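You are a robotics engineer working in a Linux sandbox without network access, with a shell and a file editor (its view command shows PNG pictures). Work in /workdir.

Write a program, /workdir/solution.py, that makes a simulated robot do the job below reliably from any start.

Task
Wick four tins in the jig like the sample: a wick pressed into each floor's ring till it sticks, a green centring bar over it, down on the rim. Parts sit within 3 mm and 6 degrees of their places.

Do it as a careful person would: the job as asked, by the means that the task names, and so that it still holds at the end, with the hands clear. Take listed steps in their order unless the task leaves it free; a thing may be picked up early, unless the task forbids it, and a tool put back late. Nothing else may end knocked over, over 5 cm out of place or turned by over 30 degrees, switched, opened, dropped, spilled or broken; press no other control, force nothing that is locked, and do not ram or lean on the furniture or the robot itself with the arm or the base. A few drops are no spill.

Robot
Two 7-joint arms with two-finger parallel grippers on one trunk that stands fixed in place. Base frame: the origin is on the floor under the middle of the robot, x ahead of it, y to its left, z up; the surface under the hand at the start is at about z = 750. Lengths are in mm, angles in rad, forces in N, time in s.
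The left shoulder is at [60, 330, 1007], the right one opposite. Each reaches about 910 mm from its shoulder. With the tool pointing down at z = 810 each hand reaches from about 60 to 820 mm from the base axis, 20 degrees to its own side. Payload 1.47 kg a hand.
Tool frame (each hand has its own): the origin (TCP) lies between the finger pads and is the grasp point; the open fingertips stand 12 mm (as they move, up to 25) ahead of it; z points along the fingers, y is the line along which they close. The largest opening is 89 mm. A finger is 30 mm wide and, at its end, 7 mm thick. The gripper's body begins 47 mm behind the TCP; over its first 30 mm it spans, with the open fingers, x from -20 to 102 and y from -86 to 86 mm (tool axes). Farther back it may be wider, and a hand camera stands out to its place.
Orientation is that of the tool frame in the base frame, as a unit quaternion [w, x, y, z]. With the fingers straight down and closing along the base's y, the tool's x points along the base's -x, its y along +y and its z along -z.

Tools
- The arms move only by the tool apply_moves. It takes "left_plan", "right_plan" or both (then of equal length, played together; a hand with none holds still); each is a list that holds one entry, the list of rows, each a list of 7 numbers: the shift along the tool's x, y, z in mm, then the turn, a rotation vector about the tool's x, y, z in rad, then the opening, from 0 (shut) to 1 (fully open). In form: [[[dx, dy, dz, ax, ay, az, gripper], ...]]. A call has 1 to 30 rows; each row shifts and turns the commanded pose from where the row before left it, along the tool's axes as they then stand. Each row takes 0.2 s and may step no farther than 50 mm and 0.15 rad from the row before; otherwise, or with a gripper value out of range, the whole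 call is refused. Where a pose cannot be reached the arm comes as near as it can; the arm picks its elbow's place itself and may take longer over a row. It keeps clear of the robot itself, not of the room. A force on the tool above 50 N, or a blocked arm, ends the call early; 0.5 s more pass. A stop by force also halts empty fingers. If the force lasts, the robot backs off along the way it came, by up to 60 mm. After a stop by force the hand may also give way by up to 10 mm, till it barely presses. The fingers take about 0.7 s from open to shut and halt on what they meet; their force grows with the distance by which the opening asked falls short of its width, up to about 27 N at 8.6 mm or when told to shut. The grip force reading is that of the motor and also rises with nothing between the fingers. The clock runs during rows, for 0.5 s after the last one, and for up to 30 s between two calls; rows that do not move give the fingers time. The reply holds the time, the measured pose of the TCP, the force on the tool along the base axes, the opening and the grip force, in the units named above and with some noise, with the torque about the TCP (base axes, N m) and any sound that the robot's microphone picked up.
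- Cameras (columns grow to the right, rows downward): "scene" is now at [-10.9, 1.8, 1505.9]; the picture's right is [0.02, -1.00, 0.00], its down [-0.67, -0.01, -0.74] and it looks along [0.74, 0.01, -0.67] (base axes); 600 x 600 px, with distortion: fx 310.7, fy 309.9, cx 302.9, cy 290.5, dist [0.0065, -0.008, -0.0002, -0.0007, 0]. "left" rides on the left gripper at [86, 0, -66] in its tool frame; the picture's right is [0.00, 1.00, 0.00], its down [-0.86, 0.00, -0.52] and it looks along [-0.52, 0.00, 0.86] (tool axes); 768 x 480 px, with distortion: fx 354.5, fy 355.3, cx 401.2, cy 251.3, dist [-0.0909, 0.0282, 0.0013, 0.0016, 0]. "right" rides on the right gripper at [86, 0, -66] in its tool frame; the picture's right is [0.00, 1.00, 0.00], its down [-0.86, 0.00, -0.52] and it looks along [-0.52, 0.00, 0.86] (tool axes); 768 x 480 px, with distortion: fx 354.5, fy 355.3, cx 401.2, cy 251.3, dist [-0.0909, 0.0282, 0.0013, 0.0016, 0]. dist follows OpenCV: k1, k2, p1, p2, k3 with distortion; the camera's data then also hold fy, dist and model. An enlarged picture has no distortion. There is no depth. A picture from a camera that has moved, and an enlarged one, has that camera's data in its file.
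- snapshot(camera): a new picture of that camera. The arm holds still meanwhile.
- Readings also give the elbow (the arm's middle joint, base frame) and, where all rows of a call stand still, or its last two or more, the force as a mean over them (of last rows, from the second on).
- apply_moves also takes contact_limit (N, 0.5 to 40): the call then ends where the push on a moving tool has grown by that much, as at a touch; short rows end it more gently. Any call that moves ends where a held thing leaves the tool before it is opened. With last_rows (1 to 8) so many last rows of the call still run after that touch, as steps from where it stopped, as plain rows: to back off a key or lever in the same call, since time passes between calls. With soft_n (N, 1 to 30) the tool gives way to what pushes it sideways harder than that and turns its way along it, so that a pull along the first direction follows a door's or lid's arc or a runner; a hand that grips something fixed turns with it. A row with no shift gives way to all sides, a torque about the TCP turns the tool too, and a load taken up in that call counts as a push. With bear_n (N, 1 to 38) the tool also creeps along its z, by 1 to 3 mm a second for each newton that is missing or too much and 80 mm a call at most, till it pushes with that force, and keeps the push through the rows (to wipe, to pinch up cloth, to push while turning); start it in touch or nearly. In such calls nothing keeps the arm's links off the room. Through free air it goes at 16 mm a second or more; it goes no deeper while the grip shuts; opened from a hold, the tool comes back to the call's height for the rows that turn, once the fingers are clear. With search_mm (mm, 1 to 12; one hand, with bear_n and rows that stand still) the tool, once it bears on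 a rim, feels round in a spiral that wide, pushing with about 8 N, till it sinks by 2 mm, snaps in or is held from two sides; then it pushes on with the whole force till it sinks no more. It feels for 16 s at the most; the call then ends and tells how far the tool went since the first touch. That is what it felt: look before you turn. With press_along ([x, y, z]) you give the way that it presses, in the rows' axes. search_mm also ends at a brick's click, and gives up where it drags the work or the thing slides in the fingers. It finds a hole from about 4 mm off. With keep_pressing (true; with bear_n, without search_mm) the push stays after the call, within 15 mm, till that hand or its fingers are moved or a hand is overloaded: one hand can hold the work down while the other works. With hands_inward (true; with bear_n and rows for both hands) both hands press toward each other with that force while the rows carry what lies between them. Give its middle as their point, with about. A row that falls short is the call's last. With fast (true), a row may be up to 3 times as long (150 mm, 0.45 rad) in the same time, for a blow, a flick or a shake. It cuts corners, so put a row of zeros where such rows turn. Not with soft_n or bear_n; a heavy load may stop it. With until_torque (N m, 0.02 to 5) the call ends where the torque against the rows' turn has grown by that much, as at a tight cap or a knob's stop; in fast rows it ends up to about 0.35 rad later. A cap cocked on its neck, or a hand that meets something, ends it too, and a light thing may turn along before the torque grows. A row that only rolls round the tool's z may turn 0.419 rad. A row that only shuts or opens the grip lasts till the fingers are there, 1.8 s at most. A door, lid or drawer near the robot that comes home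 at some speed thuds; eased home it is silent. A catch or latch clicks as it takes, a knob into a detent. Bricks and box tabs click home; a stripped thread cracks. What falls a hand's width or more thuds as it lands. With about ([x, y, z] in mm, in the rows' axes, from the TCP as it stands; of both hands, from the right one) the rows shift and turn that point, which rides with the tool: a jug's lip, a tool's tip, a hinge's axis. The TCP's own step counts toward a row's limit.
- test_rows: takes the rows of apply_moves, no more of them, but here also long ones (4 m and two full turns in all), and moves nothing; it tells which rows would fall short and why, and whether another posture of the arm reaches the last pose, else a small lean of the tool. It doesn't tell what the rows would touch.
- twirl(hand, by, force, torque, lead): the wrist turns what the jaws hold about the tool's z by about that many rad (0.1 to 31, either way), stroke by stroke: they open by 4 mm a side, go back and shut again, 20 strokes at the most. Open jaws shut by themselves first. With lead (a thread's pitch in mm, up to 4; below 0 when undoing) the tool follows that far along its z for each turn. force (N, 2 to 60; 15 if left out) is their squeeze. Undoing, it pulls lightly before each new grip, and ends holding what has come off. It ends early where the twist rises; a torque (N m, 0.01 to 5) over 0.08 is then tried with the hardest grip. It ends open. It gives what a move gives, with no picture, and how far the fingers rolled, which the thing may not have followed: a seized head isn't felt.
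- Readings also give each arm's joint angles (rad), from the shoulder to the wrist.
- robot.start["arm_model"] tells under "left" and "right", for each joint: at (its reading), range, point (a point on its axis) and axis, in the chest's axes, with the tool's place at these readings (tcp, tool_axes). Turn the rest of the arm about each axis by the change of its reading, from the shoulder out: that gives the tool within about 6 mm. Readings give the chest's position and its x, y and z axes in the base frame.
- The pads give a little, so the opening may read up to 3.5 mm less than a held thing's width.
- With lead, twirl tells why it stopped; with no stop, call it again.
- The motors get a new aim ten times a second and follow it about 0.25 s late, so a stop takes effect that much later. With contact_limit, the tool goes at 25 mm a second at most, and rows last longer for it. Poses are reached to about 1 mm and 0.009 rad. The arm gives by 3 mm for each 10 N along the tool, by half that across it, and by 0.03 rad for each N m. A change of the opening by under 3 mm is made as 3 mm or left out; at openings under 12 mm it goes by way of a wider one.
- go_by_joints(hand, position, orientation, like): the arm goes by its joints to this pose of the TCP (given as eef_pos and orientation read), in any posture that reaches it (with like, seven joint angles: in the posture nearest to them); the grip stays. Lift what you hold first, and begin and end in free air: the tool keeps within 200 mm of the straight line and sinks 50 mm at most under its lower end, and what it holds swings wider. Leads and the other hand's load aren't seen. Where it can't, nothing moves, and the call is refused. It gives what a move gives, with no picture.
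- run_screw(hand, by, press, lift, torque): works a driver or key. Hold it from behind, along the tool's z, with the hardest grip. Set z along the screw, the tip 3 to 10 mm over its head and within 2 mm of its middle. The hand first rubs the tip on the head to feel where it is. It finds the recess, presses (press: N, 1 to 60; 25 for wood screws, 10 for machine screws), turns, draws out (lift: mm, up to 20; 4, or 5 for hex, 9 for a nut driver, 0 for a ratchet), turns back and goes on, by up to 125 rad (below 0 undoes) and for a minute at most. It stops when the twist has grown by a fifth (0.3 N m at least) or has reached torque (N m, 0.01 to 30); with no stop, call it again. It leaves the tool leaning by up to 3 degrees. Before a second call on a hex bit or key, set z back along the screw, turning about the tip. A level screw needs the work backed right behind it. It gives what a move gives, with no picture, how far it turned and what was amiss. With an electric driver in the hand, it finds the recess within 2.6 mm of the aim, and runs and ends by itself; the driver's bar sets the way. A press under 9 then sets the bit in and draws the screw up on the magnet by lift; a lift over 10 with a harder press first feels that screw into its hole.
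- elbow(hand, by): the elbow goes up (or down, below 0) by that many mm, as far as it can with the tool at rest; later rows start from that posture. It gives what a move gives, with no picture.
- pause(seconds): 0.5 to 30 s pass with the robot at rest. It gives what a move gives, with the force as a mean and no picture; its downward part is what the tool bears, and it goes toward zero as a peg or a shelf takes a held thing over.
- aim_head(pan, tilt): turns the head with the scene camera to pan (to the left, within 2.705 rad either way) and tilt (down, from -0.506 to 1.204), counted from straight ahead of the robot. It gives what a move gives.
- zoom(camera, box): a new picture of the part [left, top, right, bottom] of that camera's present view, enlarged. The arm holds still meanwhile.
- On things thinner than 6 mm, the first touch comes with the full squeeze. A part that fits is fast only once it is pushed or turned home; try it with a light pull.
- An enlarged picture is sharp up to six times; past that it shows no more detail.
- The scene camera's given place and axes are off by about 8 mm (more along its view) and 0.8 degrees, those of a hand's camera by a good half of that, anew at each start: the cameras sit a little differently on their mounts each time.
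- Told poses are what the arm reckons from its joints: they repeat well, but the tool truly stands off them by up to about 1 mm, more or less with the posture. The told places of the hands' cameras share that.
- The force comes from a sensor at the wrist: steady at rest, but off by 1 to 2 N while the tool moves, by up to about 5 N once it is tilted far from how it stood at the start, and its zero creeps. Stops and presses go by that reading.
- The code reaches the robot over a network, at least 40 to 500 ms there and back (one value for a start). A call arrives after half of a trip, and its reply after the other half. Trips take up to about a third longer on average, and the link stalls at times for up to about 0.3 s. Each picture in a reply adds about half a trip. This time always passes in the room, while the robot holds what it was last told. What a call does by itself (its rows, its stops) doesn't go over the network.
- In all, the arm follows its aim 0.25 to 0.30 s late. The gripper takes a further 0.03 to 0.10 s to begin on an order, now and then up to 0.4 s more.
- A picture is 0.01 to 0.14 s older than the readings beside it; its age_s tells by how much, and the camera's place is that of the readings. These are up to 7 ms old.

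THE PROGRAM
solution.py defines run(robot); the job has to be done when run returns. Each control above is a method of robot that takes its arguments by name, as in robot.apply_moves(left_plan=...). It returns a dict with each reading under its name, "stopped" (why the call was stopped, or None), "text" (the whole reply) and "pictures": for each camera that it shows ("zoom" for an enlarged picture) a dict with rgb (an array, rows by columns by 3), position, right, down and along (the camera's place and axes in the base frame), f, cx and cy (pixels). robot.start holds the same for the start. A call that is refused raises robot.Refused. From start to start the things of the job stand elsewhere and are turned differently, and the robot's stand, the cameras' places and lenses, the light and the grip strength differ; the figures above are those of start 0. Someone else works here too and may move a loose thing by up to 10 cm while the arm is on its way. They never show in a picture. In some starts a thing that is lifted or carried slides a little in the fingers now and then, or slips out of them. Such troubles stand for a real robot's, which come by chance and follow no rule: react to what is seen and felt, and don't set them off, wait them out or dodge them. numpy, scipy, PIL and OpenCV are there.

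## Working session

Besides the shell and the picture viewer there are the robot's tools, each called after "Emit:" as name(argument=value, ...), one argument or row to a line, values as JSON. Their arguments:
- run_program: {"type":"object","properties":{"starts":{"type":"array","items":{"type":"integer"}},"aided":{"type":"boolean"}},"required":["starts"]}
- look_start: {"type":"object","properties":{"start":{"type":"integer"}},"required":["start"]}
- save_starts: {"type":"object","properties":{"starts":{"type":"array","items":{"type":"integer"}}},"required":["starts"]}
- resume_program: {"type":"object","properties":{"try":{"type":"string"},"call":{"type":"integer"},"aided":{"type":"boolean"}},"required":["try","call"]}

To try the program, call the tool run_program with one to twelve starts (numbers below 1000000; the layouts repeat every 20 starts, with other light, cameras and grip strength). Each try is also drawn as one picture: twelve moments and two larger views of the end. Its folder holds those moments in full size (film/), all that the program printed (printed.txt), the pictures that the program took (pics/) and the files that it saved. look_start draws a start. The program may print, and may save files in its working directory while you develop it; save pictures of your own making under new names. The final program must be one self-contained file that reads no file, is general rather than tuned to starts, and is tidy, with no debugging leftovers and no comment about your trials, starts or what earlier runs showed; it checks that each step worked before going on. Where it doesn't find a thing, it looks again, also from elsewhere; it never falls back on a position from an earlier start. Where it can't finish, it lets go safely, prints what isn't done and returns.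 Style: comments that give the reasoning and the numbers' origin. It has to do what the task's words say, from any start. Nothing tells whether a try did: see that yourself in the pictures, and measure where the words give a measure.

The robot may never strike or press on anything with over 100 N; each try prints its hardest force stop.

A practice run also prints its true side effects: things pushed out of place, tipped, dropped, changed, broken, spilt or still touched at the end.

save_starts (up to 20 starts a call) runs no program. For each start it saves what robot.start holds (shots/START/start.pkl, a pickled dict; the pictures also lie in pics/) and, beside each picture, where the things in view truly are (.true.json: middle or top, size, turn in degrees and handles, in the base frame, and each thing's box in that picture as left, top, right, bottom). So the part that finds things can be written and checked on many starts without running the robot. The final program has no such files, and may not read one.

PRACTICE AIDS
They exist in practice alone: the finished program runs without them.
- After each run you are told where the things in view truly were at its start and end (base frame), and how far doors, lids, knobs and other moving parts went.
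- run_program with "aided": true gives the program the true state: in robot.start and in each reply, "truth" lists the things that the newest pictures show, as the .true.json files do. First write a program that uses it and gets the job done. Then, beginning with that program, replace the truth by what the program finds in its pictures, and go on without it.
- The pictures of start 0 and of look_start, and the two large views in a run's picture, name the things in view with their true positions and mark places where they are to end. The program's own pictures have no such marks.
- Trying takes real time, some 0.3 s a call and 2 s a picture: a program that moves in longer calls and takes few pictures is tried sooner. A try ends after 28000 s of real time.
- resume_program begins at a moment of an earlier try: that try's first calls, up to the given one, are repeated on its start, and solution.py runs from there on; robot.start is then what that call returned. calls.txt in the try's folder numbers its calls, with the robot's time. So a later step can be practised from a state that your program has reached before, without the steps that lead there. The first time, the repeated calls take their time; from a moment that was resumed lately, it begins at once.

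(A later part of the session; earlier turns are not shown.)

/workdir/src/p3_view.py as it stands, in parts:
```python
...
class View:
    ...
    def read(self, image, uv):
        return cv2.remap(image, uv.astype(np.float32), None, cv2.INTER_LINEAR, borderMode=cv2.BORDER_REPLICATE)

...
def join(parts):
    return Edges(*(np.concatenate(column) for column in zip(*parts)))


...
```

```bash
cd /workdir; cat src/p3_view.py; cat dev/debug.py
```

```text
# ------------------------------------------------------------------------- measuring by edges

# Colours are handled as logarithms, so that a step across an edge does not depend on the light:
# brightness, red over blue (table and wood against metal), green over the other two.
LIGHT, WARM, LIME = np.eye(3)
ANY = np.full(3, np.nan)                    # an edge of whatever colours
PAIR = np.zeros(3)                          # two such edges, a wick's stick apart

Edges = namedtuple('Edges', 'points out along cue')     # cue: what rises outward across the edge


class View:
    """A hand camera's picture. `fix` corrects the camera's seat: shift and turn, in tool axes."""

    def __init__(self, picture, tool, opening, fix):
        self.told, self.tool, self.rims = picture, tool, []
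        smooth = cv2.GaussianBlur(picture['rgb'].astype(np.float32), (0, 0), .7)
        r, g, b = np.log(smooth + 12).transpose(2, 0, 1)        # 12 keeps the darks' grain small
        self.colour = np.dstack([(r + g + b) / 3, r - b, 2 * g - r - b])
        self.clear = np.zeros(r.shape, np.uint8)
        self.clear[2:-2, 2:-2] = 1
        self.correct(fix)
        margin = 1. if np.any(fix) else 5.
        for box in finger_boxes(opening):
            self.hide(tool(box + margin * np.sign(box - box.mean(0))))

    def correct(self, fix):
        told, R = self.told, self.tool.R
        self.origin = np.asarray(told['position']) + R @ fix[:3]
        self.axes = np.array([told['right'], told['down'], told['along']]) @ rot(R @ fix[3:]).T

    def hide(self, points):
        """Leaves out of account what the hull of these points covers."""
        corners = np.clip(self.project(points), -1e4, 1e4).astype(np.int32)
        cv2.fillConvexPoly(self.clear, cv2.convexHull(corners), 0)

    def project(self, points):
        told = self.told
        q = (points - self.origin) @ self.axes.T
        depth = np.maximum(q[..., 2], 1.)
        x, y = q[..., 0] / depth, q[..., 1] / depth
        if told.get('dist') is not None:
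            k1, k2, p1, p2, k3 = told['dist']
            r2 = np.minimum(x * x + y * y, 2.5)         # the lens model ends with the picture
            k = 1 + r2 * (k1 + r2 * (k2 + r2 * k3))
            x, y = (x * k + 2 * p1 * x * y + p2 * (r2 + 2 * x * x),
                    y * k + p1 * (r2 + 2 * y * y) + 2 * p2 * x * y)
        return np.stack([told['f'] * x + told['cx'], told.get('fy', told['f']) * y + told['cy']], -1)

    def rays(self, uv):
        told = self.told
        lens = np.array([[told['f'], 0, told['cx']], [0, told.get('fy', told['f']), told['cy']], [0, 0, 1]])
        flat = cv2.undistortPoints(uv[:, None].astype(float), lens, np.array(told['dist'], float))[:, 0]
        return np.c_[flat, np.ones(len(uv))] @ self.axes

    @cached_property
    def lines(self):
        """Thin cream lines: per pixel a vector of their contrast, at twice their angle."""
        total = 0
        for angle in np.arange(8) * np.pi / 8:
            left, right = (self.colour - cv2.warpAffine(self.colour, np.c_[np.eye(2), 3 * heading(angle + side)[:2]],
                                                        self.clear.shape[::-1], borderMode=cv2.BORDER_REPLICATE)
                           for side in (np.pi / 2, -np.pi / 2))
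            total += np.sqrt(np.maximum(np.sum(left * right, 2), 0))[..., None] * heading(2 * angle)[:2] / 2
        light, warm, lime = self.colour.transpose(2, 0, 1)
        cream = (light > 4.5) & (np.abs(warm - .4) < .36) & (np.abs(lime - .25) < .35)
        return cv2.GaussianBlur((total * cream[..., None]).astype(np.float32), (0, 0), .8)

    def read(self, image, uv):
        return cv2.remap(image, uv.astype(np.float32), None, cv2.INTER_LINEAR, borderMode=cv2.BORDER_REPLICATE)

    def pixels(self, uv):
        """Colours at a 2-D array of picture positions, and whether each is in sight."""
        return self.read(self.colour, uv), self.read(self.clear, uv) > 0

    def sample(self, points):
        return self.pixels(self.project(points))

    def behind_wall(self, points):
        """Whether the line of sight crosses the wall of one of the upright tins in `rims`."""
        hidden, sight = np.zeros(points.shape[:-1], bool), self.origin - points
        for rim in self.rims:
            low = (points - rim)[..., :2]
            way = sight[..., :2] * np.maximum(rim[2] - points[..., 2:], 0) / sight[..., 2:]
            share = np.clip(-np.sum(low * way, -1) / (np.sum(way * way, -1) + 1e-9), 0, 1)[..., None]
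            ends, nearest = np.linalg.norm([low, low + way], axis=-1), np.linalg.norm(low + share * way, axis=-1)
            hidden |= (nearest < RIM_RADIUS) & (ends.max(0) > RIM_RADIUS)
        return hidden

    def pixel_size(self, points):
        return np.maximum((points - self.origin) @ self.axes[2], 40.) / self.told['f']


def circle(centre, radius, cue, n=60):
    out = np.array([heading(a) for a in np.arange(n) * 2 * np.pi / n])
    return Edges(centre + radius * out, out, np.cross(UP, out), np.tile(cue, (n, 1)))


def straight(middle, out, along, spots, cue):
    return Edges(middle + np.outer(spots, along), *(np.tile(v, (len(spots), 1)) for v in (out, along, cue)))


def join(parts):
    return Edges(*(np.concatenate(column) for column in zip(*parts)))


def only(edges, mask):
    return Edges(*(column[mask] for column in edges))


def facing(edges, eye):
    """Per edge point, the slope by which the eye lies outward of it."""
    sight = eye - edges.points
    return np.sum(sight * edges.out, 1) / np.maximum(sight[:, 2], 1.)


# Each outline gives a part's visible edges in its own frame, for an eye in that frame.

def pocket_centres():
    return np.array([[x, y, 0.] for x, y in product((1, -1), repeat=2)]) * POCKET_PITCH / 2


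def jig_outline(eye, mouths=True):
    """The jig's frame is in the middle of its top. Only edges that face away are crisp."""
    parts = []
    for k, centre in enumerate(pocket_centres()):
        out, along = heading(k * np.pi / 2), heading((k + 1) * np.pi / 2)
        side = straight(out * JIG_HALF, out, along, np.linspace(-72, 72, 24), -LIME)
        bore, mouth = circle(centre - CHAMFER * UP, BORE, LIGHT, 48), circle(centre, MOUTH, LIGHT, 48)
        parts += [only(side, facing(side, eye) < 0), only(bore, facing(bore, eye) < .7),
                  only(mouth, (facing(mouth, eye) < .3) & mouths)]
    return join(parts)


def mouth_outline(eye):
    """A pocket with a tin in it, from the middle of its floor: the near side shows as a dark arc."""
    mouth = circle((JIG_TOP - POCKET_FLOOR) * UP, MOUTH, LIGHT, 120)
    return only(mouth, mouth.out @ unit(at(eye, 0)) > .1)


def tin_outline(eye):
    return circle(TIN_HEIGHT * UP, RIM_RADIUS, WARM, 90)


def shaft_outline(eye, start=52.):
    """The stick's sides from `start` up. Over 52 mm neither a tin nor a bar hides them."""
    return straight(0 * UP, unit(np.cross(UP, eye)), UP, np.linspace(start, WICK_LENGTH - 4, 30), PAIR)


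def stick_outline(eye, start=52.):
    near, side = unit(at(eye, 0)), unit(np.cross(UP, eye))
    tip = straight(WICK_LENGTH * UP - STICK_WIDTH / 2 * near, UP - near, side, np.linspace(-.5, .5, 12), ANY)
    return join([shaft_outline(eye, start), tip])


def wick_outline(eye):
    """The tab's near side is left out: there its thickness shows as a second edge."""
    tab = circle(TAB_TOP * UP, TAB_RADIUS, ANY)
    return join([only(tab, tab.out @ unit(at(eye, 0)) < .4), stick_outline(eye, 12.)])


def bar_outline(eye):
    """The silhouette, clear of its round corners, and the hole or the funnel that is in sight."""
    blur = .002 * np.linalg.norm(eye)           # what is dark shows smaller by most of a pixel
    cue = LIME if unit(eye)[2] > .87 else LIGHT         # within 30 degrees one sees through the hole
    holes = circle(BAR_TOP * UP, BAR_HOLE - blur, cue, 48), circle(0 * UP, BAR_FUNNEL - blur, LIGHT, 48)
    parts = [hole for hole, way in zip(holes, (UP, -UP)) if unit(eye) @ way > .5]
    half = np.array([BAR_HALF, BAR_SIDE, (BAR_TOP - BOSS) / 2])
    for k, s, t in product((0, 1), (1, -1), (1, -1)):
        a, b, along = s * (Y, X)[k], t * UP, (X, Y)[k]
        centre = (BAR_TOP + BOSS) / 2 * UP + (half - .3 - blur * (t < 0)) * (a + b)     # .3: chamfer
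        if ((eye - centre) @ a > 0) != ((eye - centre) @ b > 0):
            edge = straight(centre, a + b, along, np.arange(4 - half[k], half[k] - 3.9, (2.5, 1)[k]), -LIME)
            past_boss = np.abs(edge.points[:, 0]) - BOSS_HALF
            edge.points[(past_boss < 0) & (t < 0), 2] -= BOSS
            parts.append(only(edge, np.abs(past_boss) > 2))
    return join(parts)


OUTLINES = {TIN: tin_outline, WICK: wick_outline, BAR: bar_outline}


def find_edges(view, pose, edges, reach):
    """Seeks the strongest colour step within `reach` mm across each edge point."""
    points = pose(edges.points)
    uv = view.project(points)
    tangent = unit(view.project(pose(edges.points + .1 * edges.along)) - uv)
    normal = np.stack([tangent[:, 1], -tangent[:, 0]], 1)
    normal *= np.sign(np.sum(normal * (view.project(pose(edges.points + .1 * edges.out)) - uv), 1))[:, None]
    size = view.pixel_size(points)[:, None]
    n, stick = int(np.clip(reach / size.mean(), 2, 80)) + 1, np.round(STICK_WIDTH / size).astype(int)
    offsets = np.arange(-2 * n - stick.max() - 4, 2 * n + stick.max() + 5) / 2      # in pixels
    spots = uv[:, None] + offsets[:, None] * normal[:, None]
    clear = view.pixels(spots)[1]
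    profile = np.mean([view.pixels(spots + k * tangent[:, None])[0] for k in (-1.5, 0, 1.5)], 0)
    slope = 2 * ndimage.gaussian_filter1d(profile, 1.6, axis=1, order=1)
    rise, steep = np.einsum('ijk,ik->ij', slope, edges.cue), np.linalg.norm(slope, axis=2)
    left, right = (np.take_along_axis(steep, (np.arange(len(offsets)) + k) % len(offsets), 1) for k in (-stick, stick))
    rise = np.where(edges.cue.any(1)[:, None], np.where(np.isnan(rise), steep, rise), np.sqrt(left * right))
    rise *= ndimage.minimum_filter1d(clear, 5, axis=1)
    peak = rise * (rise >= ndimage.maximum_filter1d(rise, 3, axis=1)) * (np.abs(offsets) <= n)
    best = np.clip(np.argmax(peak * (1 - .5 * (offsets / (n + 2)) ** 2), 1), 1, len(offsets) - 2)
    rows = np.arange(len(points))
    a, b, c = (rise[rows, best + k] for k in (-1, 0, 1))
    shift = offsets[best] + np.clip(.25 * (a - c) / np.minimum(a - 2 * b + c, -1e-9), -.5, .5)
    seen = clear[:, len(offsets) // 2] & ~view.behind_wall(points)
    weight = np.clip(peak[rows, best] / .04 - .25, 0, 1) * seen     # grain stays under 0.01 a pixel
    return uv + shift[:, None] * normal, normal * size, weight, seen


def fit(views, outline, place, spread, reaches):
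    """Moves place(x) till the outline lies on the pictures' edges, seeking in ever narrower bands.

    `spread` says how far each unknown may be expected to be from zero. Gives x and the share of
    the outline in sight that found an edge.
    """
    spread = np.asarray(spread, float)
    x = np.zeros(len(spread))
    for reach in reaches:
        pose = place(x)
        edges = [outline(pose.inverse()(view.origin)) for view in views]
        found = [find_edges(view, pose, e, reach) for view, e in zip(views, edges)]
        weight, seen = (np.concatenate([f[k] for f in found]) for k in (2, 3))

        def gaps(x):
            pose = place(x)
            return np.concatenate([np.sum((view.project(pose(e.points)) - f[0]) * f[1], 1)
                                   for view, e, f in zip(views, edges, found)])

        scale = max(reach / 5, .15)
        for widen in (3, 2, 1, 1, 1, 1):        # Gauss-Newton, false edges weighed down by degrees
            gap = gaps(x)
            J = np.stack([(gaps(x + d) - gap) * 1e3 for d in np.diag(spread * 1e-3)], 1)
            w = weight / (1 + (gap / (scale * widen)) ** 2) / (4 * scale) ** 2
            x = x - spread * np.linalg.solve(J.T @ (J * w[:, None]) + np.eye(len(x)),
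                                             J.T @ (w * gap) + x / spread)
    pixel = np.mean([np.linalg.norm(f[1][0]) for f in found])
    tolerance = max(.35, 1.2 * pixel) + .6 * (len(views) > 1)   # the arm's postures disagree a little
    return x, np.sum(weight * (np.abs(gaps(x)) < tolerance)) / max(seen.sum(), .4 * len(seen))


def fit_flat(views, outline, pose, reaches=(5., 2.5, 1.)):
    """Fits a thing that stands level at a known height."""
    def place(x):
        return pose.moved(at(x, 0), x[2] * UP)
    x, support = fit(views, outline, place, [5, 5, .1], reaches)
    return place(x), support


def fit_free(views, outline, pose, reaches=(5., 2.5, 1.)):
    def place(x):
        return pose.moved(x[:3], x[3:])
    x, support = fit(views, outline, place, [5, 5, 5, .15, .15, .15], reaches)
    return place(x), support


def calibrate(views, jig, doubt):
    """Fits the jig and the camera's seat together, to views taken with the hand turned all round.

    The seat is off by some 5 mm and half a degree. The faint mouths of the pockets join in only
    at the end, lest they be taken for the bores next to them.
    """
    fix = np.zeros(6)
    for mouths, reaches in ((False, (12., 8., 5., 3.)), (True, (1.5, 1., .7))):
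        def place(x):
            for view in views:
                view.correct(fix + x[4:])
            return jig.moved(x[:3], x[3] * UP)
        x, support = fit(views, lambda eye: jig_outline(eye, mouths), place,
                         [doubt, doubt, doubt / 3, doubt / 200, 5, 5, 5, .01, .01, .01], reaches)
        jig, fix = place(x), fix + x[4:]
    return jig, fix, support



# ===== dev layer =====
import json as _json, time as _time, traceback as _tb
_log = open('log.txt', 'w'); _meta = open('meta.jsonl', 'w')
np.set_printoptions(precision=1, suppress=True, linewidth=250)
STATE = dict(t=0, truth=[], tag='', job=None, seen={})
NAMES = {'tin': 'candle tin', 'wick': 'tabbed wick', 'bar': 'centring bar'}
def LOG(*a): _log.write(' '.join(map(str, a)) + '\n'); _log.flush()
def true_near(kind, p):
    l = [t for t in STATE['truth'] if t['name'] == NAMES[kind.name]]
    return min(l, key=lambda t: np.linalg.norm(np.array(t['centre']) - p)) if l else None
def versus(kind, pose):
    c = pose(UP * {'tin': 21, 'wick': 38, 'bar': 8}[kind.name]); t = true_near(kind, c)
    return f"[{kind.name} {pose.p} tilt {np.degrees(pose.tilt):.1f}" + (f" err {c - t['centre']} truetilt {t['tilt']}]" if t else "]")
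def _tl(q): return np.round(Rotation.from_quat([*q[1:], q[0]]).as_matrix()[:2, 2] * 1e3).astype(int).tolist()
class Spy:
    def __init__(s, r): s.r = r; s.start = r.start; s.Refused = r.Refused; s.n = 0
    def __getattr__(s, name):
        def call(**k):
            rep = getattr(s.r, name)(**k); s.n += 1
            STATE['t'] = rep.get('t', STATE['t']); STATE['truth'] = rep.get('truth') or STATE['truth']; STATE['n'] = s.n
            if name == 'apply_moves':
                side = 'left' if 'left_plan' in k else 'right'
                LOG(f"    #{s.n} {side[0]} t={rep['t']} n={len(k[side+'_plan'][0])} at={rep[side+'_eef_pos']} F={rep[side+'_force']} op={rep[side+'_opening']} tl={_tl(rep[side+'_orientation'])} M={rep[side+'_torque']} J={np.round(rep[side+'_joint angles'],1)}",
                    {a: b for a, b in k.items() if a in ('bear_n', 'contact_limit')} or '', (rep['stopped'] or '')[:90], *[l[:200] for l in rep['text'].split('\n') if 'reach' in l or 'sound' in l or 'hear' in l])
            return rep
        return call
_look = Arm.look
def look(self, points=None):
    v = _look(self, points); q = Rotation.from_matrix(self.pose.R).as_quat()
    job = STATE['job']
    _meta.write(_json.dumps(dict(tag=STATE['tag'], n=STATE['n'], t=STATE['t'], side=self.side, p=self.pose.p.tolist(), q=[q[3], *q[:3]], opening=self.opening, fix=self.fix.tolist(),
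                                 jig=job.jig and [*job.jig.p, job.jig.yaw], hold=job.hold and [*job.hold.p, *rotvec(job.hold.R)], truth=STATE['truth'])) + '\n'); _meta.flush()
    LOG(f"    #{STATE['n']} PIC {STATE['tag']}")
    return v
Arm.look = look
_fit = fit
def fit(*a, **k):
    r = _fit(*a, **k); STATE['fit'] = f"x={np.array2string(r[0], precision=2)} sup={r[1]:.2f}"; return r
def _wrap(name, after=None):
    f = getattr(Job, name)
    def g(self, *a, **k):
        STATE['job'] = self; old = STATE['tag']; STATE['tag'] = name + ''.join(' ' + x.kind.name for x in a if isinstance(x, Part)) + ''.join(' ' + x for x in a if isinstance(x, str))
        tag = STATE['tag']; t0 = _time.process_time()
        try: r = f(self, *a, **k)
        except Mishap as m:
            LOG(f"!! {tag}: {m}", STATE.get('fit')); raise
        finally: STATE['tag'] = old
        LOG(f"{tag} ({_time.process_time() - t0:.1f}s):", after(self, r, *a) if after else '')
        return r
    setattr(Job, name, g)
def _held(j): return versus((j.held.kind if j.held else WICK), j.arm.pose * j.hold)
def _g(arm, t): return f"{arm.side} {t.p} turn {arm.turn_of(t):.2f} lean {yaw_and_lean(t.R)[1]:.2f}"
_wrap('find_and_calibrate', lambda j, r: f"{j.jig.p} yaw {j.jig.yaw:.3f} fix {j.left.fix[:3]} {j.left.fix[3:]*1e3} right {j.right.fix[:3]} {j.right.fix[3:]*1e3} {STATE['fit'][-8:]}")
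_wrap('take_stock', lambda j, r: '\n  loose ' + '\n        '.join(versus(p.kind, p.pose) + f' {p.score:.2f}' for p in j.loose) + '\n  seated ' + '\n         '.join(' '.join(versus(p.kind, p.pose) + f' {p.score:.2f}' for p in k.parts.values()) for k in j.pockets))
_wrap('follow_jig', lambda j, r, *a: f"{r} {j.jig.p} yaw {j.jig.yaw:.3f} {STATE['fit']}")
_wrap('measure', lambda j, r, p, *a: versus(p.kind, p.pose) + ' ' + STATE['fit'])
_wrap('check_hold', lambda j, r: _held(j) + ' ' + STATE['fit'])
_wrap('choose_grasp', lambda j, r, arm, p, g: r[0] and f"{_g(arm, r[0].tool)} jaws {r[0].jaws} goal {r[1].p}")
_wrap('sight', lambda j, r, t: f"{STATE['fit']}")
_wrap('off_centre', lambda j, r, t: f"{_f(j, r)} {STATE['fit'][-8:]}")
def _f(j, v, R=None): return np.round(((j.arm.aim.R if R is None else R).T @ at(v, 0))[:2], 1).tolist()
def _surveyed(j, r, k, part):
    s = f"stick {np.round(k.stick[:2], 2).tolist()} {STATE['fit'][-8:]}"
    if part.kind is BAR:
        w, t, R = k.parts[WICK], k.parts[TIN], STATE['R']
        s = f"FINAL hole-stick {_f(j, part.pose(16 * UP) - w.pose.p, R)} aimed {STATE['hole']} hole-tin {_f(j, part.pose.p - t.pose.p, R)} dz {part.pose.p[2] - t.pose.p[2] - 36:.1f} tilt {part.pose.tilt * 1e3:.0f} stick {_f(j, k.stick, R)} was {_f(j, STATE['stick'], R)} lean {yaw_and_lean(R)[1]:.1f}"
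    return s
_wrap('survey', _surveyed)
def _threaded(j, r, s, f, st):
    STATE['R'] = j.arm.pose.R; STATE['hole'] = _f(j, (j.arm.pose * j.hold)(BAR_TOP * UP) - s); STATE['stick'] = min(j.pockets, key=lambda k: apart(k.floor.p, s)).stick
    return f"{r} {STATE['hole']} z {(j.arm.pose * j.hold).p[2] - s[2] - 33:.1f}"
_wrap('thread', _threaded)
#_wrap('thread', lambda j, r, s, f, st: f"{r} {(j.arm.pose.R.T @ at((j.arm.pose * j.hold)(BAR_TOP * UP) - s, 0))[:2]} z {(j.arm.pose * j.hold).p[2] - s[2] - 33:.1f}")
_wrap('find_tab', lambda j, r: _held(j) + ' ' + STATE['fit'])
_wrap('lower', lambda j, r, f, *a: f"over {r:.1f} {_held(j)} {STATE['fit']}")
def _note(t): STATE['presses'] = STATE.get('presses', '') + t; return t
_press = Arm.press
def press(self, f):
    _press(self, f); j = STATE['job']; now = self.pose * j.hold; pocket = min(j.pockets, key=lambda k: apart(k.floor.p, now.p))
    _note(' ' + str(j.pockets.index(pocket) + 1)); LOG(f"press F {self.force} over {self.pose.R.T @ (now.p - pocket.place_of(WICK).p)} " + versus(WICK, now))
Arm.press = press
_wrap('lifts_tin', lambda j, r, t: _note('+' if r else '-'))
for _n in ('set_tin', 'set_wick', 'set_bar', 'shift', 'free_hand', 'put_down', 'scan'): _wrap(_n)
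_cp = Arm.change_posture
def change_posture(self, *a):
    LOG('change_posture', self.side); _note(' cp'); return _cp(self, *a)
Arm.change_posture = change_posture

def rock_test(job, pocket):
    """Lifts the tin with its bar on and tilts it both ways: a loose wick rocks by 4 degrees. Needs the aid."""
    arm, tin, bar = job.left, pocket.parts[TIN], pocket.parts[BAR]
    STATE['tag'] = 'pm'
    options = [Pose(tin.pose(28 * UP) - PINCH * attitude(y, l)[:, 2], attitude(y, l)) for y in (bar.pose.yaw, bar.pose.yaw + np.pi) for l in (0, .1, -.1, .2, -.2, .3, -.3)]
    tool = min(options, key=lambda t: abs(arm.turn_of(t) - 1.9) + 9 * (not arm.reaches(t.moved(50 * UP))) + 5 * abs(yaw_and_lean(t.R)[1]))
    arm.grip = .76; job.travel(job.hover(tool)); arm.line(tool, 20.); arm.settle(tool); job.close_on(tin, 58.); job.held = None
    arm.rise(100, 15.); up = arm.aim
    up = up.moved(-heading(arm.azimuth(up.p)) * max(apart(up.p, arm.shoulder) - 450, 0)); arm.line(up, 15.)
    total = []
    for way in (1, -1):
        d = []
        for a in (.5, .57, .64):
            goal = up.moved(0, way * a * up.R[:, 1]); arm.play([arm.aim.moved(0, rotvec(goal.R @ arm.aim.R.T) * k / 12) for k in range(1, 13)] if a == .5 else [goal])
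            arm.look()
            t, w = true_near(TIN, arm.pose.p), true_near(WICK, arm.pose.p); d.append(w['tilt'] - t['tilt'])
        total.append(np.mean(d)); arm.play([arm.aim.moved(0, rotvec(up.R @ arm.aim.R.T) * k / 12) for k in range(1, 13)])
    arm.line(job.hand_for(pocket.floor.p + 100 * UP), 15.); arm.line(job.hand_for(pocket.floor.p + 16 * UP), 15.); arm.settle(job.hand_for(pocket.floor.p + 16 * UP))
    job.lower(pocket.floor.p[2] - .5, 2.5, 8.); job.let_go(tin, pocket.floor.p[2]); arm.line(job.hover(arm.aim), 20.)
    for k in (WICK, BAR): pocket.parts[k].pose = Pose(at(tin.pose.p, pocket.parts[k].pose.p[2]), pocket.parts[k].pose.R)
    return f"{'S' if sum(total) < 2 else 'x'}({total[0]:.1f},{total[1]:.1f})"

def post_mortem(job):
    res = ''
    job.use(job.left)
    for pocket in job.pockets:
        try: res += ' ' + (rock_test(job, pocket) if BAR in pocket.parts else '?')
        except Mishap as m: res += ' !'; LOG('PM', m); job.free_hand()
    return res

def run(robot):
    job = Job(Spy(robot)); STATE['job'] = job
    try:
        job.work(); job.report()
        print('presses', STATE.get('presses'), 't', STATE['t'], 'cpu', round(_time.process_time()))
        LOG('END', [versus(p.kind, p.pose) for k in job.pockets for p in k.parts.values()])
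        if POST: print('bonds', post_mortem(job))
    except Exception:
        print(_tb.format_exc()[-900:]); LOG(_tb.format_exc())
```

```bash
cd /workdir; cat src/p4_find.py; grep -v "^    #" runs/056_start10/log.txt | grep -n -B7 "does not bear" | cut -c1-200 | head -60
```

```text
# ---------------------------------------------------------------------------- finding things

AREA = np.array([[-330., -560.], [200., 560.]])         # round the jig's middle
SAMPLE_PLACE, SAMPLE_HALF = np.array([200., 75., 0.]), np.array([65., 170.])   # its strip behind the jig
SURE, LEAST = .62, .5                       # scores: look-alikes stay under the second


class Plan:
    """Resamples pictures onto a level grid, on which a part has its true size and shape."""

    def __init__(self, views, low, high, step=1.5):
        self.views, self.step = views, step
        x, y = np.mgrid[low[0]:high[0]:step, low[1]:high[1]:step]
        self.grid = np.dstack([x, y, 0 * x]).astype(np.float32)

    def layers(self, z):
        return [view.sample(self.grid + z * UP) for view in self.views]

    def offsets(self, radius):
        n = int(radius / self.step)
        return np.mgrid[-n:n + 1, -n:n + 1] * self.step

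    def pool(self, layers, measure):
        """The sum of a measure of colour over the views that see each cell, and their number."""
        return sum(measure(colour) * clear for colour, clear in layers), sum(1. * clear for _, clear in layers)

    def mean(self, pooled, kernel):
        kernel = kernel / np.abs(kernel).sum()
        total, seen = fftconvolve(pooled[0], kernel, 'same').real, fftconvolve(pooled[1], np.abs(kernel), 'same')
        return total / np.maximum(seen, .7)

    def contrast(self, layers, cue, disc, ring):
        """By how much the cue is greater in a ring round each cell than in a disc on it."""
        pooled, r = self.pool(layers, lambda colour: colour @ cue), np.hypot(*self.offsets(ring[1]))
        return self.mean(pooled, 1. * ((r >= ring[0]) & (r <= ring[1]))) - self.mean(pooled, 1. * (r <= disc))

    def roundness(self, layers, radius, blur=1.5):
        """How well the edges round each cell run along a circle of this radius, from -1 to 1."""
        def direction(colour):
            slope = cv2.Sobel(colour, cv2.CV_32F, 0, 1) + 1j * cv2.Sobel(colour, cv2.CV_32F, 1, 0)
            doubled = (slope / 8) ** 2 @ np.ones(3, np.float32)     # squared: the step's sign drops out
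            return doubled / (np.abs(doubled) + .03 ** 2)
        x, y = self.offsets(radius + 3 * blur)
        kernel = np.exp(-.5 * ((np.hypot(x, y) - radius) / blur) ** 2 - 2j * np.arctan2(y, x))
        return self.mean(self.pool(layers, direction), kernel)

    def peaks(self, score, least, spacing, z, yaws=0.):
        """The score's peaks, each with its pose."""
        score, yaws, found = score.copy(), yaws + 0 * score, []
        while score.max() > least and len(found) < 12:
            cell = np.unravel_index(np.argmax(score), score.shape)
            found.append((score[cell], Pose(self.grid[cell] + z * UP, rot(yaws[cell] * UP))))
            score[np.linalg.norm(self.grid - self.grid[cell], axis=2) < spacing] = -1
        return found


def find_jig(plan, table):
    """Four circles on a square: empty pockets, or the rims of tins in them."""
    z = table + JIG_TOP
    rings = np.maximum(plan.roundness(plan.layers(z), (BORE + MOUTH) / 2, 2.),
                       plan.roundness(plan.layers(table + POCKET_FLOOR + TIN_HEIGHT), RIM_RADIUS, 2.))
    yaws = np.radians(np.arange(-45, 45, 2))
    scores = np.array([np.min([ndimage.shift(rings, -(rot(yaw * UP) @ c)[:2] / plan.step, order=0)
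                               for c in pocket_centres()], 0) for yaw in yaws])
    return [pose for _, pose in plan.peaks(scores.max(0), .15, 150, z, yaws[scores.argmax(0)])[:1]]


def spot_tins(plan, foot):
    """Rims that are greyer inside than their surroundings, and not black like the dishes."""
    layers = plan.layers(foot + TIN_HEIGHT)
    grey, dark = (plan.contrast(layers, cue, 24, (33, 42)) for cue in (WARM, LIGHT))
    return plan.peaks(plan.roundness(layers, RIM_RADIUS) * (grey > .12) * (dark < .8), .25, 45, foot)


def spot_tabs(plan, foot):
    """Grey discs on the yellow plate, on the table or on wood."""
    layers = plan.layers(foot + TAB_TOP)
    grey = plan.contrast(layers, WARM, 6, (9, 13))
    return plan.peaks(plan.roundness(layers, TAB_RADIUS, 1.) * np.clip(grey / .15, 0, 1), .2, 14, foot)


def spot_bars(plan, foot):
    """Green rectangles of the bar's size with no green round them."""
    green = plan.pool(plan.layers(foot + BAR_TOP - 4), lambda c: np.clip((c @ (LIME - WARM) - .25) / .3, 0, 1))
    x, y = plan.offsets(BAR_HALF + 14)
    share, yaws, scores = green[0] / np.maximum(green[1], 1), np.radians(np.arange(0, 180, 7.5)), []
    for yaw in yaws:
        outside = np.maximum(np.abs(x * np.cos(yaw) + y * np.sin(yaw)) - BAR_HALF,
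                             np.abs(y * np.cos(yaw) - x * np.sin(yaw)) - BAR_SIDE)
        inside, fringe = outside < 0, np.abs(outside - 4) < 4
        scores.append(cv2.filter2D(share, -1, inside / inside.sum() - fringe / fringe.sum()))
    return plan.peaks(np.max(scores, 0), .3, 25, foot, yaws[np.argmax(scores, 0)])


def stick_evidence(views, middles, axes, spots):
    """How much it looks like a stick at the spots along each of some lines, from 0 to 1."""
    points = middles[:, None] + spots[:, None] * axes[:, None]
    total, count = 0, 0
    for view in views:
        uv = view.project(points).astype(np.float32)
        run = (uv[:, -1] - uv[:, 0]) @ [1, 1j]
        lines, clear = view.read(view.lines, uv), view.read(view.clear, uv) > 0
        clear[clear] = ~view.behind_wall(points[clear])
        along = (lines @ [1, 1j] * np.exp(-2j * np.angle(run))[:, None]).real
        weight = clear * np.clip(np.abs(run) / np.ptp(spots) * 3, 0, 1)[:, None]    # end-on, it is a dot
        total, count = total + weight * np.clip(along / .12 - .15, 0, 1), count + weight
    return total / (count + .5)


def spot_sticks(views, table):
    """Wicks that lie anyhow. A thin cream line in one picture is swept through the heights at
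    which its ends could be, till it falls on such a line in the other pictures too."""
    heights = table + np.array(list(product(np.arange(1, 100, 3.), repeat=2))).T[..., None]
    found = []
    for view in views:
        strong = (np.linalg.norm(view.lines, axis=2) > .1).astype(np.uint8) * view.clear
        segments = cv2.HoughLinesP(strong, 1, np.pi / 180, 40, minLineLength=30, maxLineGap=3)
        for ends in [] if segments is None else segments.reshape(-1, 2, 2):
            rays = view.rays(ends)[:, None]
            a, b = view.origin + rays * (heights - view.origin[2]) / rays[..., 2:]
            fits = np.linalg.norm(b - a, axis=1) < WICK_LENGTH + 5
            if fits.any():
                middles, axes = (a + b)[fits] / 2, unit(b - a)[fits]
                score = stick_evidence(views, middles, axes, np.linspace(-24, 24, 7)).mean(1)
                found += [(score.max(), middles[score.argmax()], axes[score.argmax()])]
    spots, poses = np.arange(-100., 101), []
    template = np.r_[np.ones(46), np.full(20, 2.), np.full(10, -3.)] / 86       # foot + 10 to past the tip
    for _, middle, axis in (line for line in found if line[0] > .25):
        for axis in (axis, -axis):
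            score = np.correlate(stick_evidence(views, middle[None], axis[None], spots)[0], template)
            poses.append((score.max(), Pose(middle + (spots[score.argmax()] - 10) * axis, swing_onto(UP, axis))))
    return poses


# Per kind: its search, and the heights over the table at which it stands off the jig and on it.
SEARCHES = {TIN: (spot_tins, [0], [POCKET_FLOOR, JIG_TOP]),
            WICK: (spot_tabs, [0, PLATE_TOP], [POCKET_FLOOR, POCKET_FLOOR + TIN_FLOOR, JIG_TOP]),
            BAR: (spot_bars, [0, PLATE_TOP], [JIG_TOP, 35, POCKET_FLOOR + TIN_HEIGHT - BOSS])}


class Stock:
    """Finds the parts in pictures from above: the four of each kind that fit the pictures best."""

    def __init__(self, views, jig):
        self.views, self.jig, self.table = views, jig, jig.p[2] - JIG_TOP
        self.plan, self.parts = Plan(views, jig.p[:2] + AREA[0], jig.p[:2] + AREA[1]), []
        for view in views:
            view.rims = []
        for kind in (TIN, WICK, BAR):
            self.parts += [part for part in self.find(kind)[:4] if part.score > LEAST]
            for view in views:
                view.rims = [tin.pose(TIN_HEIGHT * UP) for tin in self.of(TIN)]

    def of(self, kind):
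        return [part for part in self.parts if part.kind is kind]

    def complete(self):
        """Whether all twelve stand upright and were seen well, from two places at least."""
        return sum(part.score > SURE and part.pose.tilt < .05 and len(self.seeing(part)) > 1
                   for part in self.parts) == 12

    def on_jig(self, p, margin=0.):
        return np.abs(self.jig.inverse()(p)[:2]).max() < JIG_HALF + margin

    def plausible(self, part):
        """In the work area, not the sample, and neither in the table nor in mid-air."""
        offset, height = (part.middle - self.jig.p)[:2], part.points[:, 2].min() - self.table
        return (np.all(offset > AREA[0]) and np.all(offset < AREA[1])
                and np.any(np.abs(offset - SAMPLE_PLACE[:2]) > SAMPLE_HALF)
                and -5 < height < (65 if self.on_jig(part.middle, 30) else 20))

    def seeing(self, part):
        return [view for view in self.views if view.sample(part.middle[None, None])[1].all()]

    def best(self, parts, count, spacing):
        """The best ones, leaving out those that mostly stand in line with a better one."""
        kept = []
        for part in sorted(filter(self.plausible, parts), key=lambda part: -part.score):
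            sights = [unit(part.middle - view.origin) for view in self.seeing(part)]
            if sights and len(kept) < count and all(
                    np.median(np.linalg.norm(np.cross(sights, other.middle - part.middle), axis=1)) > spacing
                    for other in kept):
                kept.append(part)
        return kept

    def fitted(self, guess, fitter, reaches):
        kind, views = guess.kind, self.seeing(guess)
        if not views:
            return Part(kind, guess.pose, 0.)
        potted = kind is WICK and any(apart(tin.pose.p, guess.pose.p) < TIN_RADIUS for tin in self.parts)
        pose, score = fitter(views, stick_outline if potted and fitter is fit_flat else OUTLINES[kind], guess.pose, reaches)
        if kind is WICK:
            evidence = stick_evidence(views, pose.p[None], pose.R[None, :, 2], np.arange(52 if potted else 30, 87., 2))[0]
            score = np.sqrt(score * max(evidence[:-6].mean() - evidence[-4:].mean(), 0))
        on_plate = abs(pose.p[2] - self.table - PLATE_TOP) < 1          # near ties go to what is usual
        score -= .08 * (pose.tilt > .01) + .05 * (fitter is fit_free) + .05 * on_plate * (-1 if kind is WICK else 1)
        if kind is not BAR:                     # round parts get their y level, to be pinched along it
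            pose = Pose(pose.p, rot(bearing(pose.R[:, 2]) * UP) @ rot(pose.tilt * Y))
        return Part(kind, pose, score)

    def find(self, kind):
        search, off, on = SEARCHES[kind]
        guesses = [Part(kind, pose, score) for level in off + on for score, pose in search(self.plan, self.table + level)
                   if self.on_jig(pose.p) == (level in on)]
        guesses = sorted(filter(self.plausible, guesses), key=lambda guess: -guess.score)[:14]
        if kind is WICK:
            guesses += [Part(WICK, tin.pose.moved(TIN_FLOOR * UP)) for tin in self.parts]
        if kind is BAR:
            guesses = [rolled(guess, k * np.pi / 2) for guess in guesses for k in range(4)]
        found = self.best([self.fitted(guess, fit_flat, (5., 3., 2.)) for guess in guesses], 6, kind.spacing)
        if sum(part.score > .85 for part in found) < 4:
            found += [self.fitted(guess, fit_free, (8., 5., 3., 2.)) for guess in self.slanted(kind, found)]
        return self.best(found, 7, kind.spacing)

    def slanted(self, kind, found):
        """Guesses for parts that rest on nothing level."""
        if kind is WICK:
            sticks = [Part(WICK, pose, score) for score, pose in spot_sticks(self.views, self.table)]
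            return [guess for way in (1, -1)    # either end may be the foot
                    for guess in self.best([s for s in sticks if way * s.pose.R[:, 2] @ [1, 1, 3] > 0], 14, 5)]
        return [Part(kind, part.pose.moved(0, pitch * np.cross(UP, part.pose.R[:, 0]), part.middle)) for part in found
                for pitch in ((0, .5, -.5) if kind is BAR else [0])]


def rolled(bar, angle):
    """The bar turned about its length, resting at the same level."""
    turned = Part(BAR, bar.pose.moved(0, angle * bar.pose.R[:, 0], bar.middle))
    return Part(BAR, turned.pose.moved((bar.points[:, 2].min() - turned.points[:, 2].min()) * UP))
412-sight tin (0.0s): x=[ 0.04  0.05 -0.05] sup=0.89
413-sight tin (0.0s): x=[0.05 0.07 0.12] sup=0.92
414-lifts_tin tin (0.1s): -
415-find_tab (0.0s): [wick [710.6 123.7 771.1] tilt 0.0 err [ 0.7  0.6 -0.9] truetilt 0] x=[-1.09 -0.53 -0.  ] sup=0.39
416-lower (0.0s): over 0.2 [wick [710.7 123.8 769. ] tilt 0.0 err [ 0.8 -0.3 -1. ] truetilt 0] x=[-1.09 -0.53 -0.  ] sup=0.39
417-measure tin in its pocket (0.0s): [tin [709.7 123.6 761.3] tilt 0.0 err [ 0.7 -0.4 -0.7] truetilt 0] x=[-0.03 -0.09  0.  ] sup=0.94
418-press F [0.0, 0.9, 1.4] over [-1.4 -0.  -2.9] [wick [709.9 123.8 767.5] tilt 0.0 err [ 1.   0.7 -0.5] truetilt 0]
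419:!! set_wick: the wick does not bear on the floor of its tin x=[-0.03 -0.09  0.  ] sup=0.94
--
544-sight tin (0.0s): x=[ 0.06  0.11 -0.2 ] sup=0.98
545-sight tin (0.0s): x=[ 0.22 -0.27 -0.13] sup=0.98
546-lifts_tin tin (0.1s): -
547-find_tab (0.0s): [wick [710.4 124.4 770.5] tilt 0.1 err [ 0.4 -0.6 -1.5] truetilt 0] x=[0.76 0.29 0.  ] sup=0.83
548-lower (0.0s): over -0.3 [wick [710.6 124.6 768.5] tilt 0.1 err [ 0.6 -0.4 -0.5] truetilt 0] x=[0.76 0.29 0.  ] sup=0.83
549-measure tin in its pocket (0.0s): [tin [710.2 123.  761.3] tilt 0.0 err [ 0.2  0.  -0.7] truetilt 0] x=[ 0.3  -0.12  0.  ] sup=0.97
550-press F [-0.9, 0.2, 1.6] over [-0.5  0.1 -4.5] [wick [710.5 123.3 768.8] tilt 0.1 err [ 0.4 -0.7 -1.2] truetilt 0]
551:!! set_wick: the wick does not bear on the floor of its tin x=[ 0.3  -0.12  0.  ] sup=0.97
--
556-  File "solution.py", line 1579, in g
557-    try: r = f(self, *a, **k)
558-             ~^^^^^^^^^^^^^^^
559-  File "solution.py", line 1435, in set_wick
560-    self.press_into_ring(pocket)
561-    ~~~~~~~~~~~~~~~~~~~~^^^^^^^^
562-  File "solution.py", line 1394, in press_into_ring
563:    raise Mishap('the wick does not bear on the floor of its tin')
564:<run_path>.Mishap: the wick does not bear on the floor of its tin
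--
569-choose_grasp wick (0.1s): left [ 687.2 -171.   820.5] turn 0.32 lean 0.45 jaws 22.0 goal [614.4 122.2 764.3]
570-measure wick where it was (0.0s): [wick [ 695.5 -173.7  757.3] tilt 0.0 err [ 0.5 -0.7 -0.7] truetilt 0] x=[0.93 0.   0.  ] sup=0.79
571-measure wick between the fingers (0.0s): [wick [ 695.5 -173.6  757.3] tilt 0.0 err [ 0.5 -0.6 -0.7] truetilt 0] x=[0.04 0.06 0.  ] sup=0.73
572-check_hold (0.0s): [wick [613.8 122.2 823.9] tilt 0.1 err [-0.2 -0.9 -1.1] truetilt 0] x=[-0.01  0.44  0.09  0.  ] sup=0.84
573-lower (0.0s): over 0.6 [wick [613.9 122.1 769.4] tilt 0.2 err [ 0.9 -0.  -1.6] truetilt 0] x=[-0.01  0.44  0.09  0.  ] sup=0.84
574-measure tin in its pocket (0.0s): [tin [614.4 122.6 761.3] tilt 0.0 err [ 0.4 -0.4 -0.7] truetilt 0] x=[ 0.02  0.36 -0.  ] sup=0.79
575-press F [-0.3, 1.1, 1.7] over [-0.8  0.1 -3.2] [wick [613.7 122.3 767.5] tilt 0.1 err [ 0.7  0.2 -1.5] truetilt 0]
576:!! set_wick: the wick does not bear on the floor of its tin x=[ 0.02  0.36 -0.  ] sup=0.79
--
592-choose_grasp wick (0.1s): left [500.7 154.  814.3] turn 0.73 lean 0.00 jaws 22.0 goal [614.1 122.3 764.3]
593-measure wick where it was (0.0s): [wick [500.8 154.3 749.3] tilt 0.0 err [-0.2 -0.7 -0.7] truetilt 0] x=[ 0.03  0.3  -0.  ] sup=0.60
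594-measure wick between the fingers (0.0s): [wick [501.  154.3 749.3] tilt 0.0 err [ 0.  -0.7 -0.7] truetilt 0] x=[ 0.25  0.03 -0.  ] sup=0.65
595-check_hold (0.0s): [wick [613.7 121.1 823.5] tilt 0.5 err [-0.1 -0.7  0.5] truetilt 0] x=[ 0.04 -0.47 -0.91  0.  ] sup=0.89
596-lower (0.0s): over -0.7 [wick [613.9 122.4 768.1] tilt 0.3 err [ 0.  -0.5  0.1] truetilt 0] x=[ 0.04 -0.47 -0.91  0.  ] sup=0.89
597-measure tin in its pocket (0.0s): [tin [614.6 121.7 761.3] tilt 0.0 err [ 0.6 -1.3 -0.7] truetilt 0] x=[ 0.47 -0.63  0.  ] sup=0.90
598-press F [-0.9, 0.3, 1.6] over [ 0.1 -0.3 -3.8] [wick [614.7 121.4 768.1] tilt 0.1 err [-0.3 -0.6  0.1] truetilt 0]
599:!! set_wick: the wick does not bear on the floor of its tin x=[ 0.47 -0.63  0.  ] sup=0.90
--
607-  File "solution.py", line 1579, in g
608-    try: r = f(self, *a, **k)
609-             ~^^^^^^^^^^^^^^^
610-  File "solution.py", line 1426, in set_wick
611-    self.press_into_ring(pocket)
612-    ~~~~~~~~~~~~~~~~~~~~^^^^^^^^
613-  File "solution.py", line 1394, in press_into_ring
614:    raise Mishap('the wick does not bear on the floor of its tin')
615:<run_path>.Mishap: the wick does not bear on the floor of its tin
--
629-  File "solution.py", line 1579, in g
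630-    try: r = f(self, *a, **k)
631-             ~^^^^^^^^^^^^^^^
632-  File "solution.py", line 1426, in set_wick
```

```bash
cd /workdir; n=$(grep -n "does not bear" runs/056_start10/log.txt | sed -n 4p | cut -d: -f1); sed -n "$((n-22)),$((n))p" runs/056_start10/log.txt | cut -c1-230; echo; n=$(grep -n "does not bear" runs/056_start10/log.txt | sed -n 1p | cut -d: -f1); sed -n "$((n-14)),$((n))p" runs/056_start10/log.txt | cut -c1-230
```

```text
    #1141 l t=1499.6 n=2 at=[708.4, 122.4, 834.0] F=[-0.6, 0.1, 1.5] op=2.5 tl=[-3, -3] M=[-0.02, -0.1, -0.01] J=[-0.1  1.   0.8  1.1 -0.7  1.3 -2. ]  
    #1142 l t=1500.8 n=2 at=[710.1, 122.9, 835.2] F=[-0.5, 0.1, 1.8] op=2.5 tl=[-3, -3] M=[-0.03, -0.09, -0.02] J=[-0.1  1.   0.8  1.1 -0.7  1.3 -2. ]  
    #1143 l t=1502.0 n=2 at=[709.6, 122.9, 835.2] F=[-0.8, 0.2, 1.6] op=2.5 tl=[-3, -3] M=[-0.04, -0.13, -0.02] J=[-0.1  1.   0.8  1.1 -0.7  1.3 -2. ]  
    #1144 l t=1504.5 n=8 at=[709.6, 122.9, 835.3] F=[-0.7, 0.3, 1.7] op=2.5 tl=[-3, -3] M=[-0.04, -0.11, -0.02] J=[-0.1  1.   0.8  1.1 -0.7  1.3 -2. ] {'bear_n': 1.5} 
    #1145 l t=1506.9 n=8 at=[709.6, 122.8, 836.3] F=[-0.6, 0.1, 1.7] op=2.5 tl=[-3, -3] M=[-0.02, -0.1, -0.02] J=[-0.1  1.   0.8  1.1 -0.7  1.3 -2. ] {'bear_n': 1.5} 
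    #1146 l t=1509.3 n=8 at=[709.6, 122.8, 836.3] F=[-0.7, 0.1, 1.6] op=2.5 tl=[-3, -3] M=[-0.01, -0.11, -0.02] J=[-0.1  1.   0.8  1.1 -0.7  1.3 -2. ] {'bear_n': 1.5} 
    #1147 l t=1511.7 n=8 at=[709.5, 122.9, 836.4] F=[-0.5, 0.4, 1.7] op=2.5 tl=[-1, -2] M=[-0.06, -0.09, -0.02] J=[-0.1  1.   0.8  1.1 -0.7  1.3 -2. ] {'bear_n': 1.5} 
    #1148 l t=1514.2 n=8 at=[709.5, 123.0, 837.2] F=[-0.9, 0.2, 1.6] op=2.5 tl=[-1, -2] M=[-0.04, -0.15, -0.02] J=[-0.1  1.   0.8  1.1 -0.7  1.3 -2. ] {'bear_n': 1.5} 
press F [-0.9, 0.2, 1.6] over [-0.5  0.1 -4.5] [wick [710.5 123.3 768.8] tilt 0.1 err [ 0.4 -0.7 -1.2] truetilt 0]
!! set_wick: the wick does not bear on the floor of its tin x=[ 0.3  -0.12  0.  ] sup=0.97
Traceback (most recent call last):
  File "solution.py", line 1695, in run
    retry(job, lambda: job.set_wick(pocket)) if k == 0 else job.set_wick(pocket)
                                                            ~~~~~~~~~~~~^^^^^^^^
  File "solution.py", line 1579, in g
    try: r = f(self, *a, **k)
             ~^^^^^^^^^^^^^^^
  File "solution.py", line 1435, in set_wick
    self.press_into_ring(pocket)
    ~~~~~~~~~~~~~~~~~~~~^^^^^^^^
  File "solution.py", line 1394, in press_into_ring
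    raise Mishap('the wick does not bear on the floor of its tin')
<run_path>.Mishap: the wick does not bear on the floor of its tin

    #850 l t=1105.7 n=1 at=[704.0, 119.8, 838.7] F=[0.0, 0.5, 1.3] op=2.5 tl=[297, 171] M=[-0.1, 0.05, -0.03] J=[-0.1  0.8  0.6  1.5 -0.9  1.  -1.7]  
    #851 PIC find_tab
find_tab (0.0s): [wick [710.6 123.7 771.1] tilt 0.0 err [ 0.7  0.6 -0.9] truetilt 0] x=[-1.09 -0.53 -0.  ] sup=0.39
    #852 l t=1107.1 n=1 at=[704.1, 119.9, 836.6] F=[0.1, 0.5, 1.5] op=2.5 tl=[297, 171] M=[-0.1, 0.08, -0.03] J=[-0.1  0.8  0.6  1.5 -0.9  1.  -1.7] {'contact_limit': 3.0} 
lower (0.0s): over 0.2 [wick [710.7 123.8 769. ] tilt 0.0 err [ 0.8 -0.3 -1. ] truetilt 0] x=[-1.09 -0.53 -0.  ] sup=0.39
    #853 PIC measure tin in its pocket
measure tin in its pocket (0.0s): [tin [709.7 123.6 761.3] tilt 0.0 err [ 0.7 -0.4 -0.7] truetilt 0] x=[-0.03 -0.09  0.  ] sup=0.94
    #854 l t=1108.7 n=2 at=[703.1, 120.0, 834.7] F=[0.1, 0.7, 1.7] op=2.5 tl=[297, 171] M=[-0.13, 0.08, -0.03] J=[-0.1  0.8  0.6  1.5 -0.9  1.  -1.7]  
    #855 l t=1111.1 n=8 at=[703.2, 119.9, 834.8] F=[-0.1, 0.7, 1.5] op=2.5 tl=[297, 171] M=[-0.13, 0.05, -0.04] J=[-0.1  0.8  0.6  1.5 -0.9  1.  -1.7] {'bear_n': 1.5} 
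    #856 l t=1113.5 n=8 at=[703.1, 119.9, 835.2] F=[0.1, 0.6, 1.8] op=2.5 tl=[297, 171] M=[-0.13, 0.09, -0.03] J=[-0.1  0.8  0.6  1.5 -0.9  1.  -1.7] {'bear_n': 1.5} 
    #857 l t=1115.9 n=8 at=[703.2, 119.8, 835.7] F=[-0.1, 0.8, 1.2] op=2.5 tl=[297, 171] M=[-0.14, 0.04, -0.05] J=[-0.1  0.8  0.6  1.5 -0.9  1.  -1.7] {'bear_n': 1.5} 
    #858 l t=1118.3 n=8 at=[703.3, 119.8, 835.4] F=[0.1, 0.8, 1.4] op=2.5 tl=[297, 169] M=[-0.14, 0.07, -0.04] J=[-0.1  0.8  0.6  1.5 -0.9  1.  -1.7] {'bear_n': 1.5} 
    #859 l t=1120.8 n=8 at=[703.3, 119.9, 835.1] F=[0.0, 0.9, 1.4] op=2.5 tl=[297, 171] M=[-0.15, 0.06, -0.05] J=[-0.1  0.8  0.6  1.5 -0.9  1.  -1.7] {'bear_n': 1.5} 
press F [0.0, 0.9, 1.4] over [-1.4 -0.  -2.9] [wick [709.9 123.8 767.5] tilt 0.0 err [ 1.   0.7 -0.5] truetilt 0]
!! set_wick: the wick does not bear on the floor of its tin x=[-0.03 -0.09  0.  ] sup=0.94
```

```bash
cd /workdir; cat > dev/t22.py <<'E'
import re,sys
for run in sys.argv[1:]:
    L=open(f'runs/{run}/log.txt').read().split('\n'); out=[]
    for i,l in enumerate(L):
        if l.startswith('press F'):
            j=i-1; n=0
            while 'bear_n' in L[j]: j-=1; n+=1
            g=lambda s: float(re.search(r'F=\[[^,]*, [^,]*, ([^\]]*)\]',s).group(1))
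            while 'F=' not in L[j]: j-=1
            res='?'
            for m in L[i+1:i+30]:
                if m.startswith('lifts_tin'): res=m.strip()[-1]; break
                if m.startswith('!!') or m.startswith('press'): break
            t=re.search(r't=([\d.]+)',L[j]).group(1)
            out.append(f"{float(t):.0f}:{g(L[j]):.1f}>{g(L[i-1]):.1f}{'/'+str(n) if n>1 else ''}{res}")
    print(run,' '.join(out))
E
python dev/t22.py 055_start10 055_start3 056_start10 056_start8
```

```text
055_start10 281:0.6>2.5- 296:0.4>2.6+ 339:0.4>1.4/3+ 390:0.8>1.3/5+ 448:0.8>2.8/2- 462:1.1>1.3/5+
055_start3 322:0.1>2.3+ 354:0.1>2.7+ 390:0.2>2.7/4+ 434:-0.1>2.4+
056_start10 275:0.2>2.4- 290:0.5>1.4+ 491:1.2>2.0/5+ 635:0.8>1.7/3+ 807:1.1>1.5/5- 833:1.1>1.6/5- 856:1.6>1.5/5- 877:1.2>1.5/5- 908:1.1>1.2/5- 929:1.2>1.2/5? 1088:1.7>1.6/5- 1109:1.7>1.4/5? 1218:1.4>1.3/5- 1240:1.2>1.4/5- 1265:1.4>1.5/5+ 1411:1.7>1.5/5- 1434:1.3>1.4/5- 1457:1.1>1.4/5- 1478:1.1>1.5/5- 1502:1.6>1.6/5? 1551:1.5>1.7/5? 1654:1.5>1.6/5?
056_start8 329:-0.7>1.8+ 401:-0.8>2.8+ 460:-1.0>1.6+ 526:-0.5>2.4+ 791:-1.0>1.7- 806:-0.5>2.3+ 918:-0.5>2.5+ 968:-0.3>2.3+ 1338:-0.9>-0.1+ 1420:-1.3>1.6+
```

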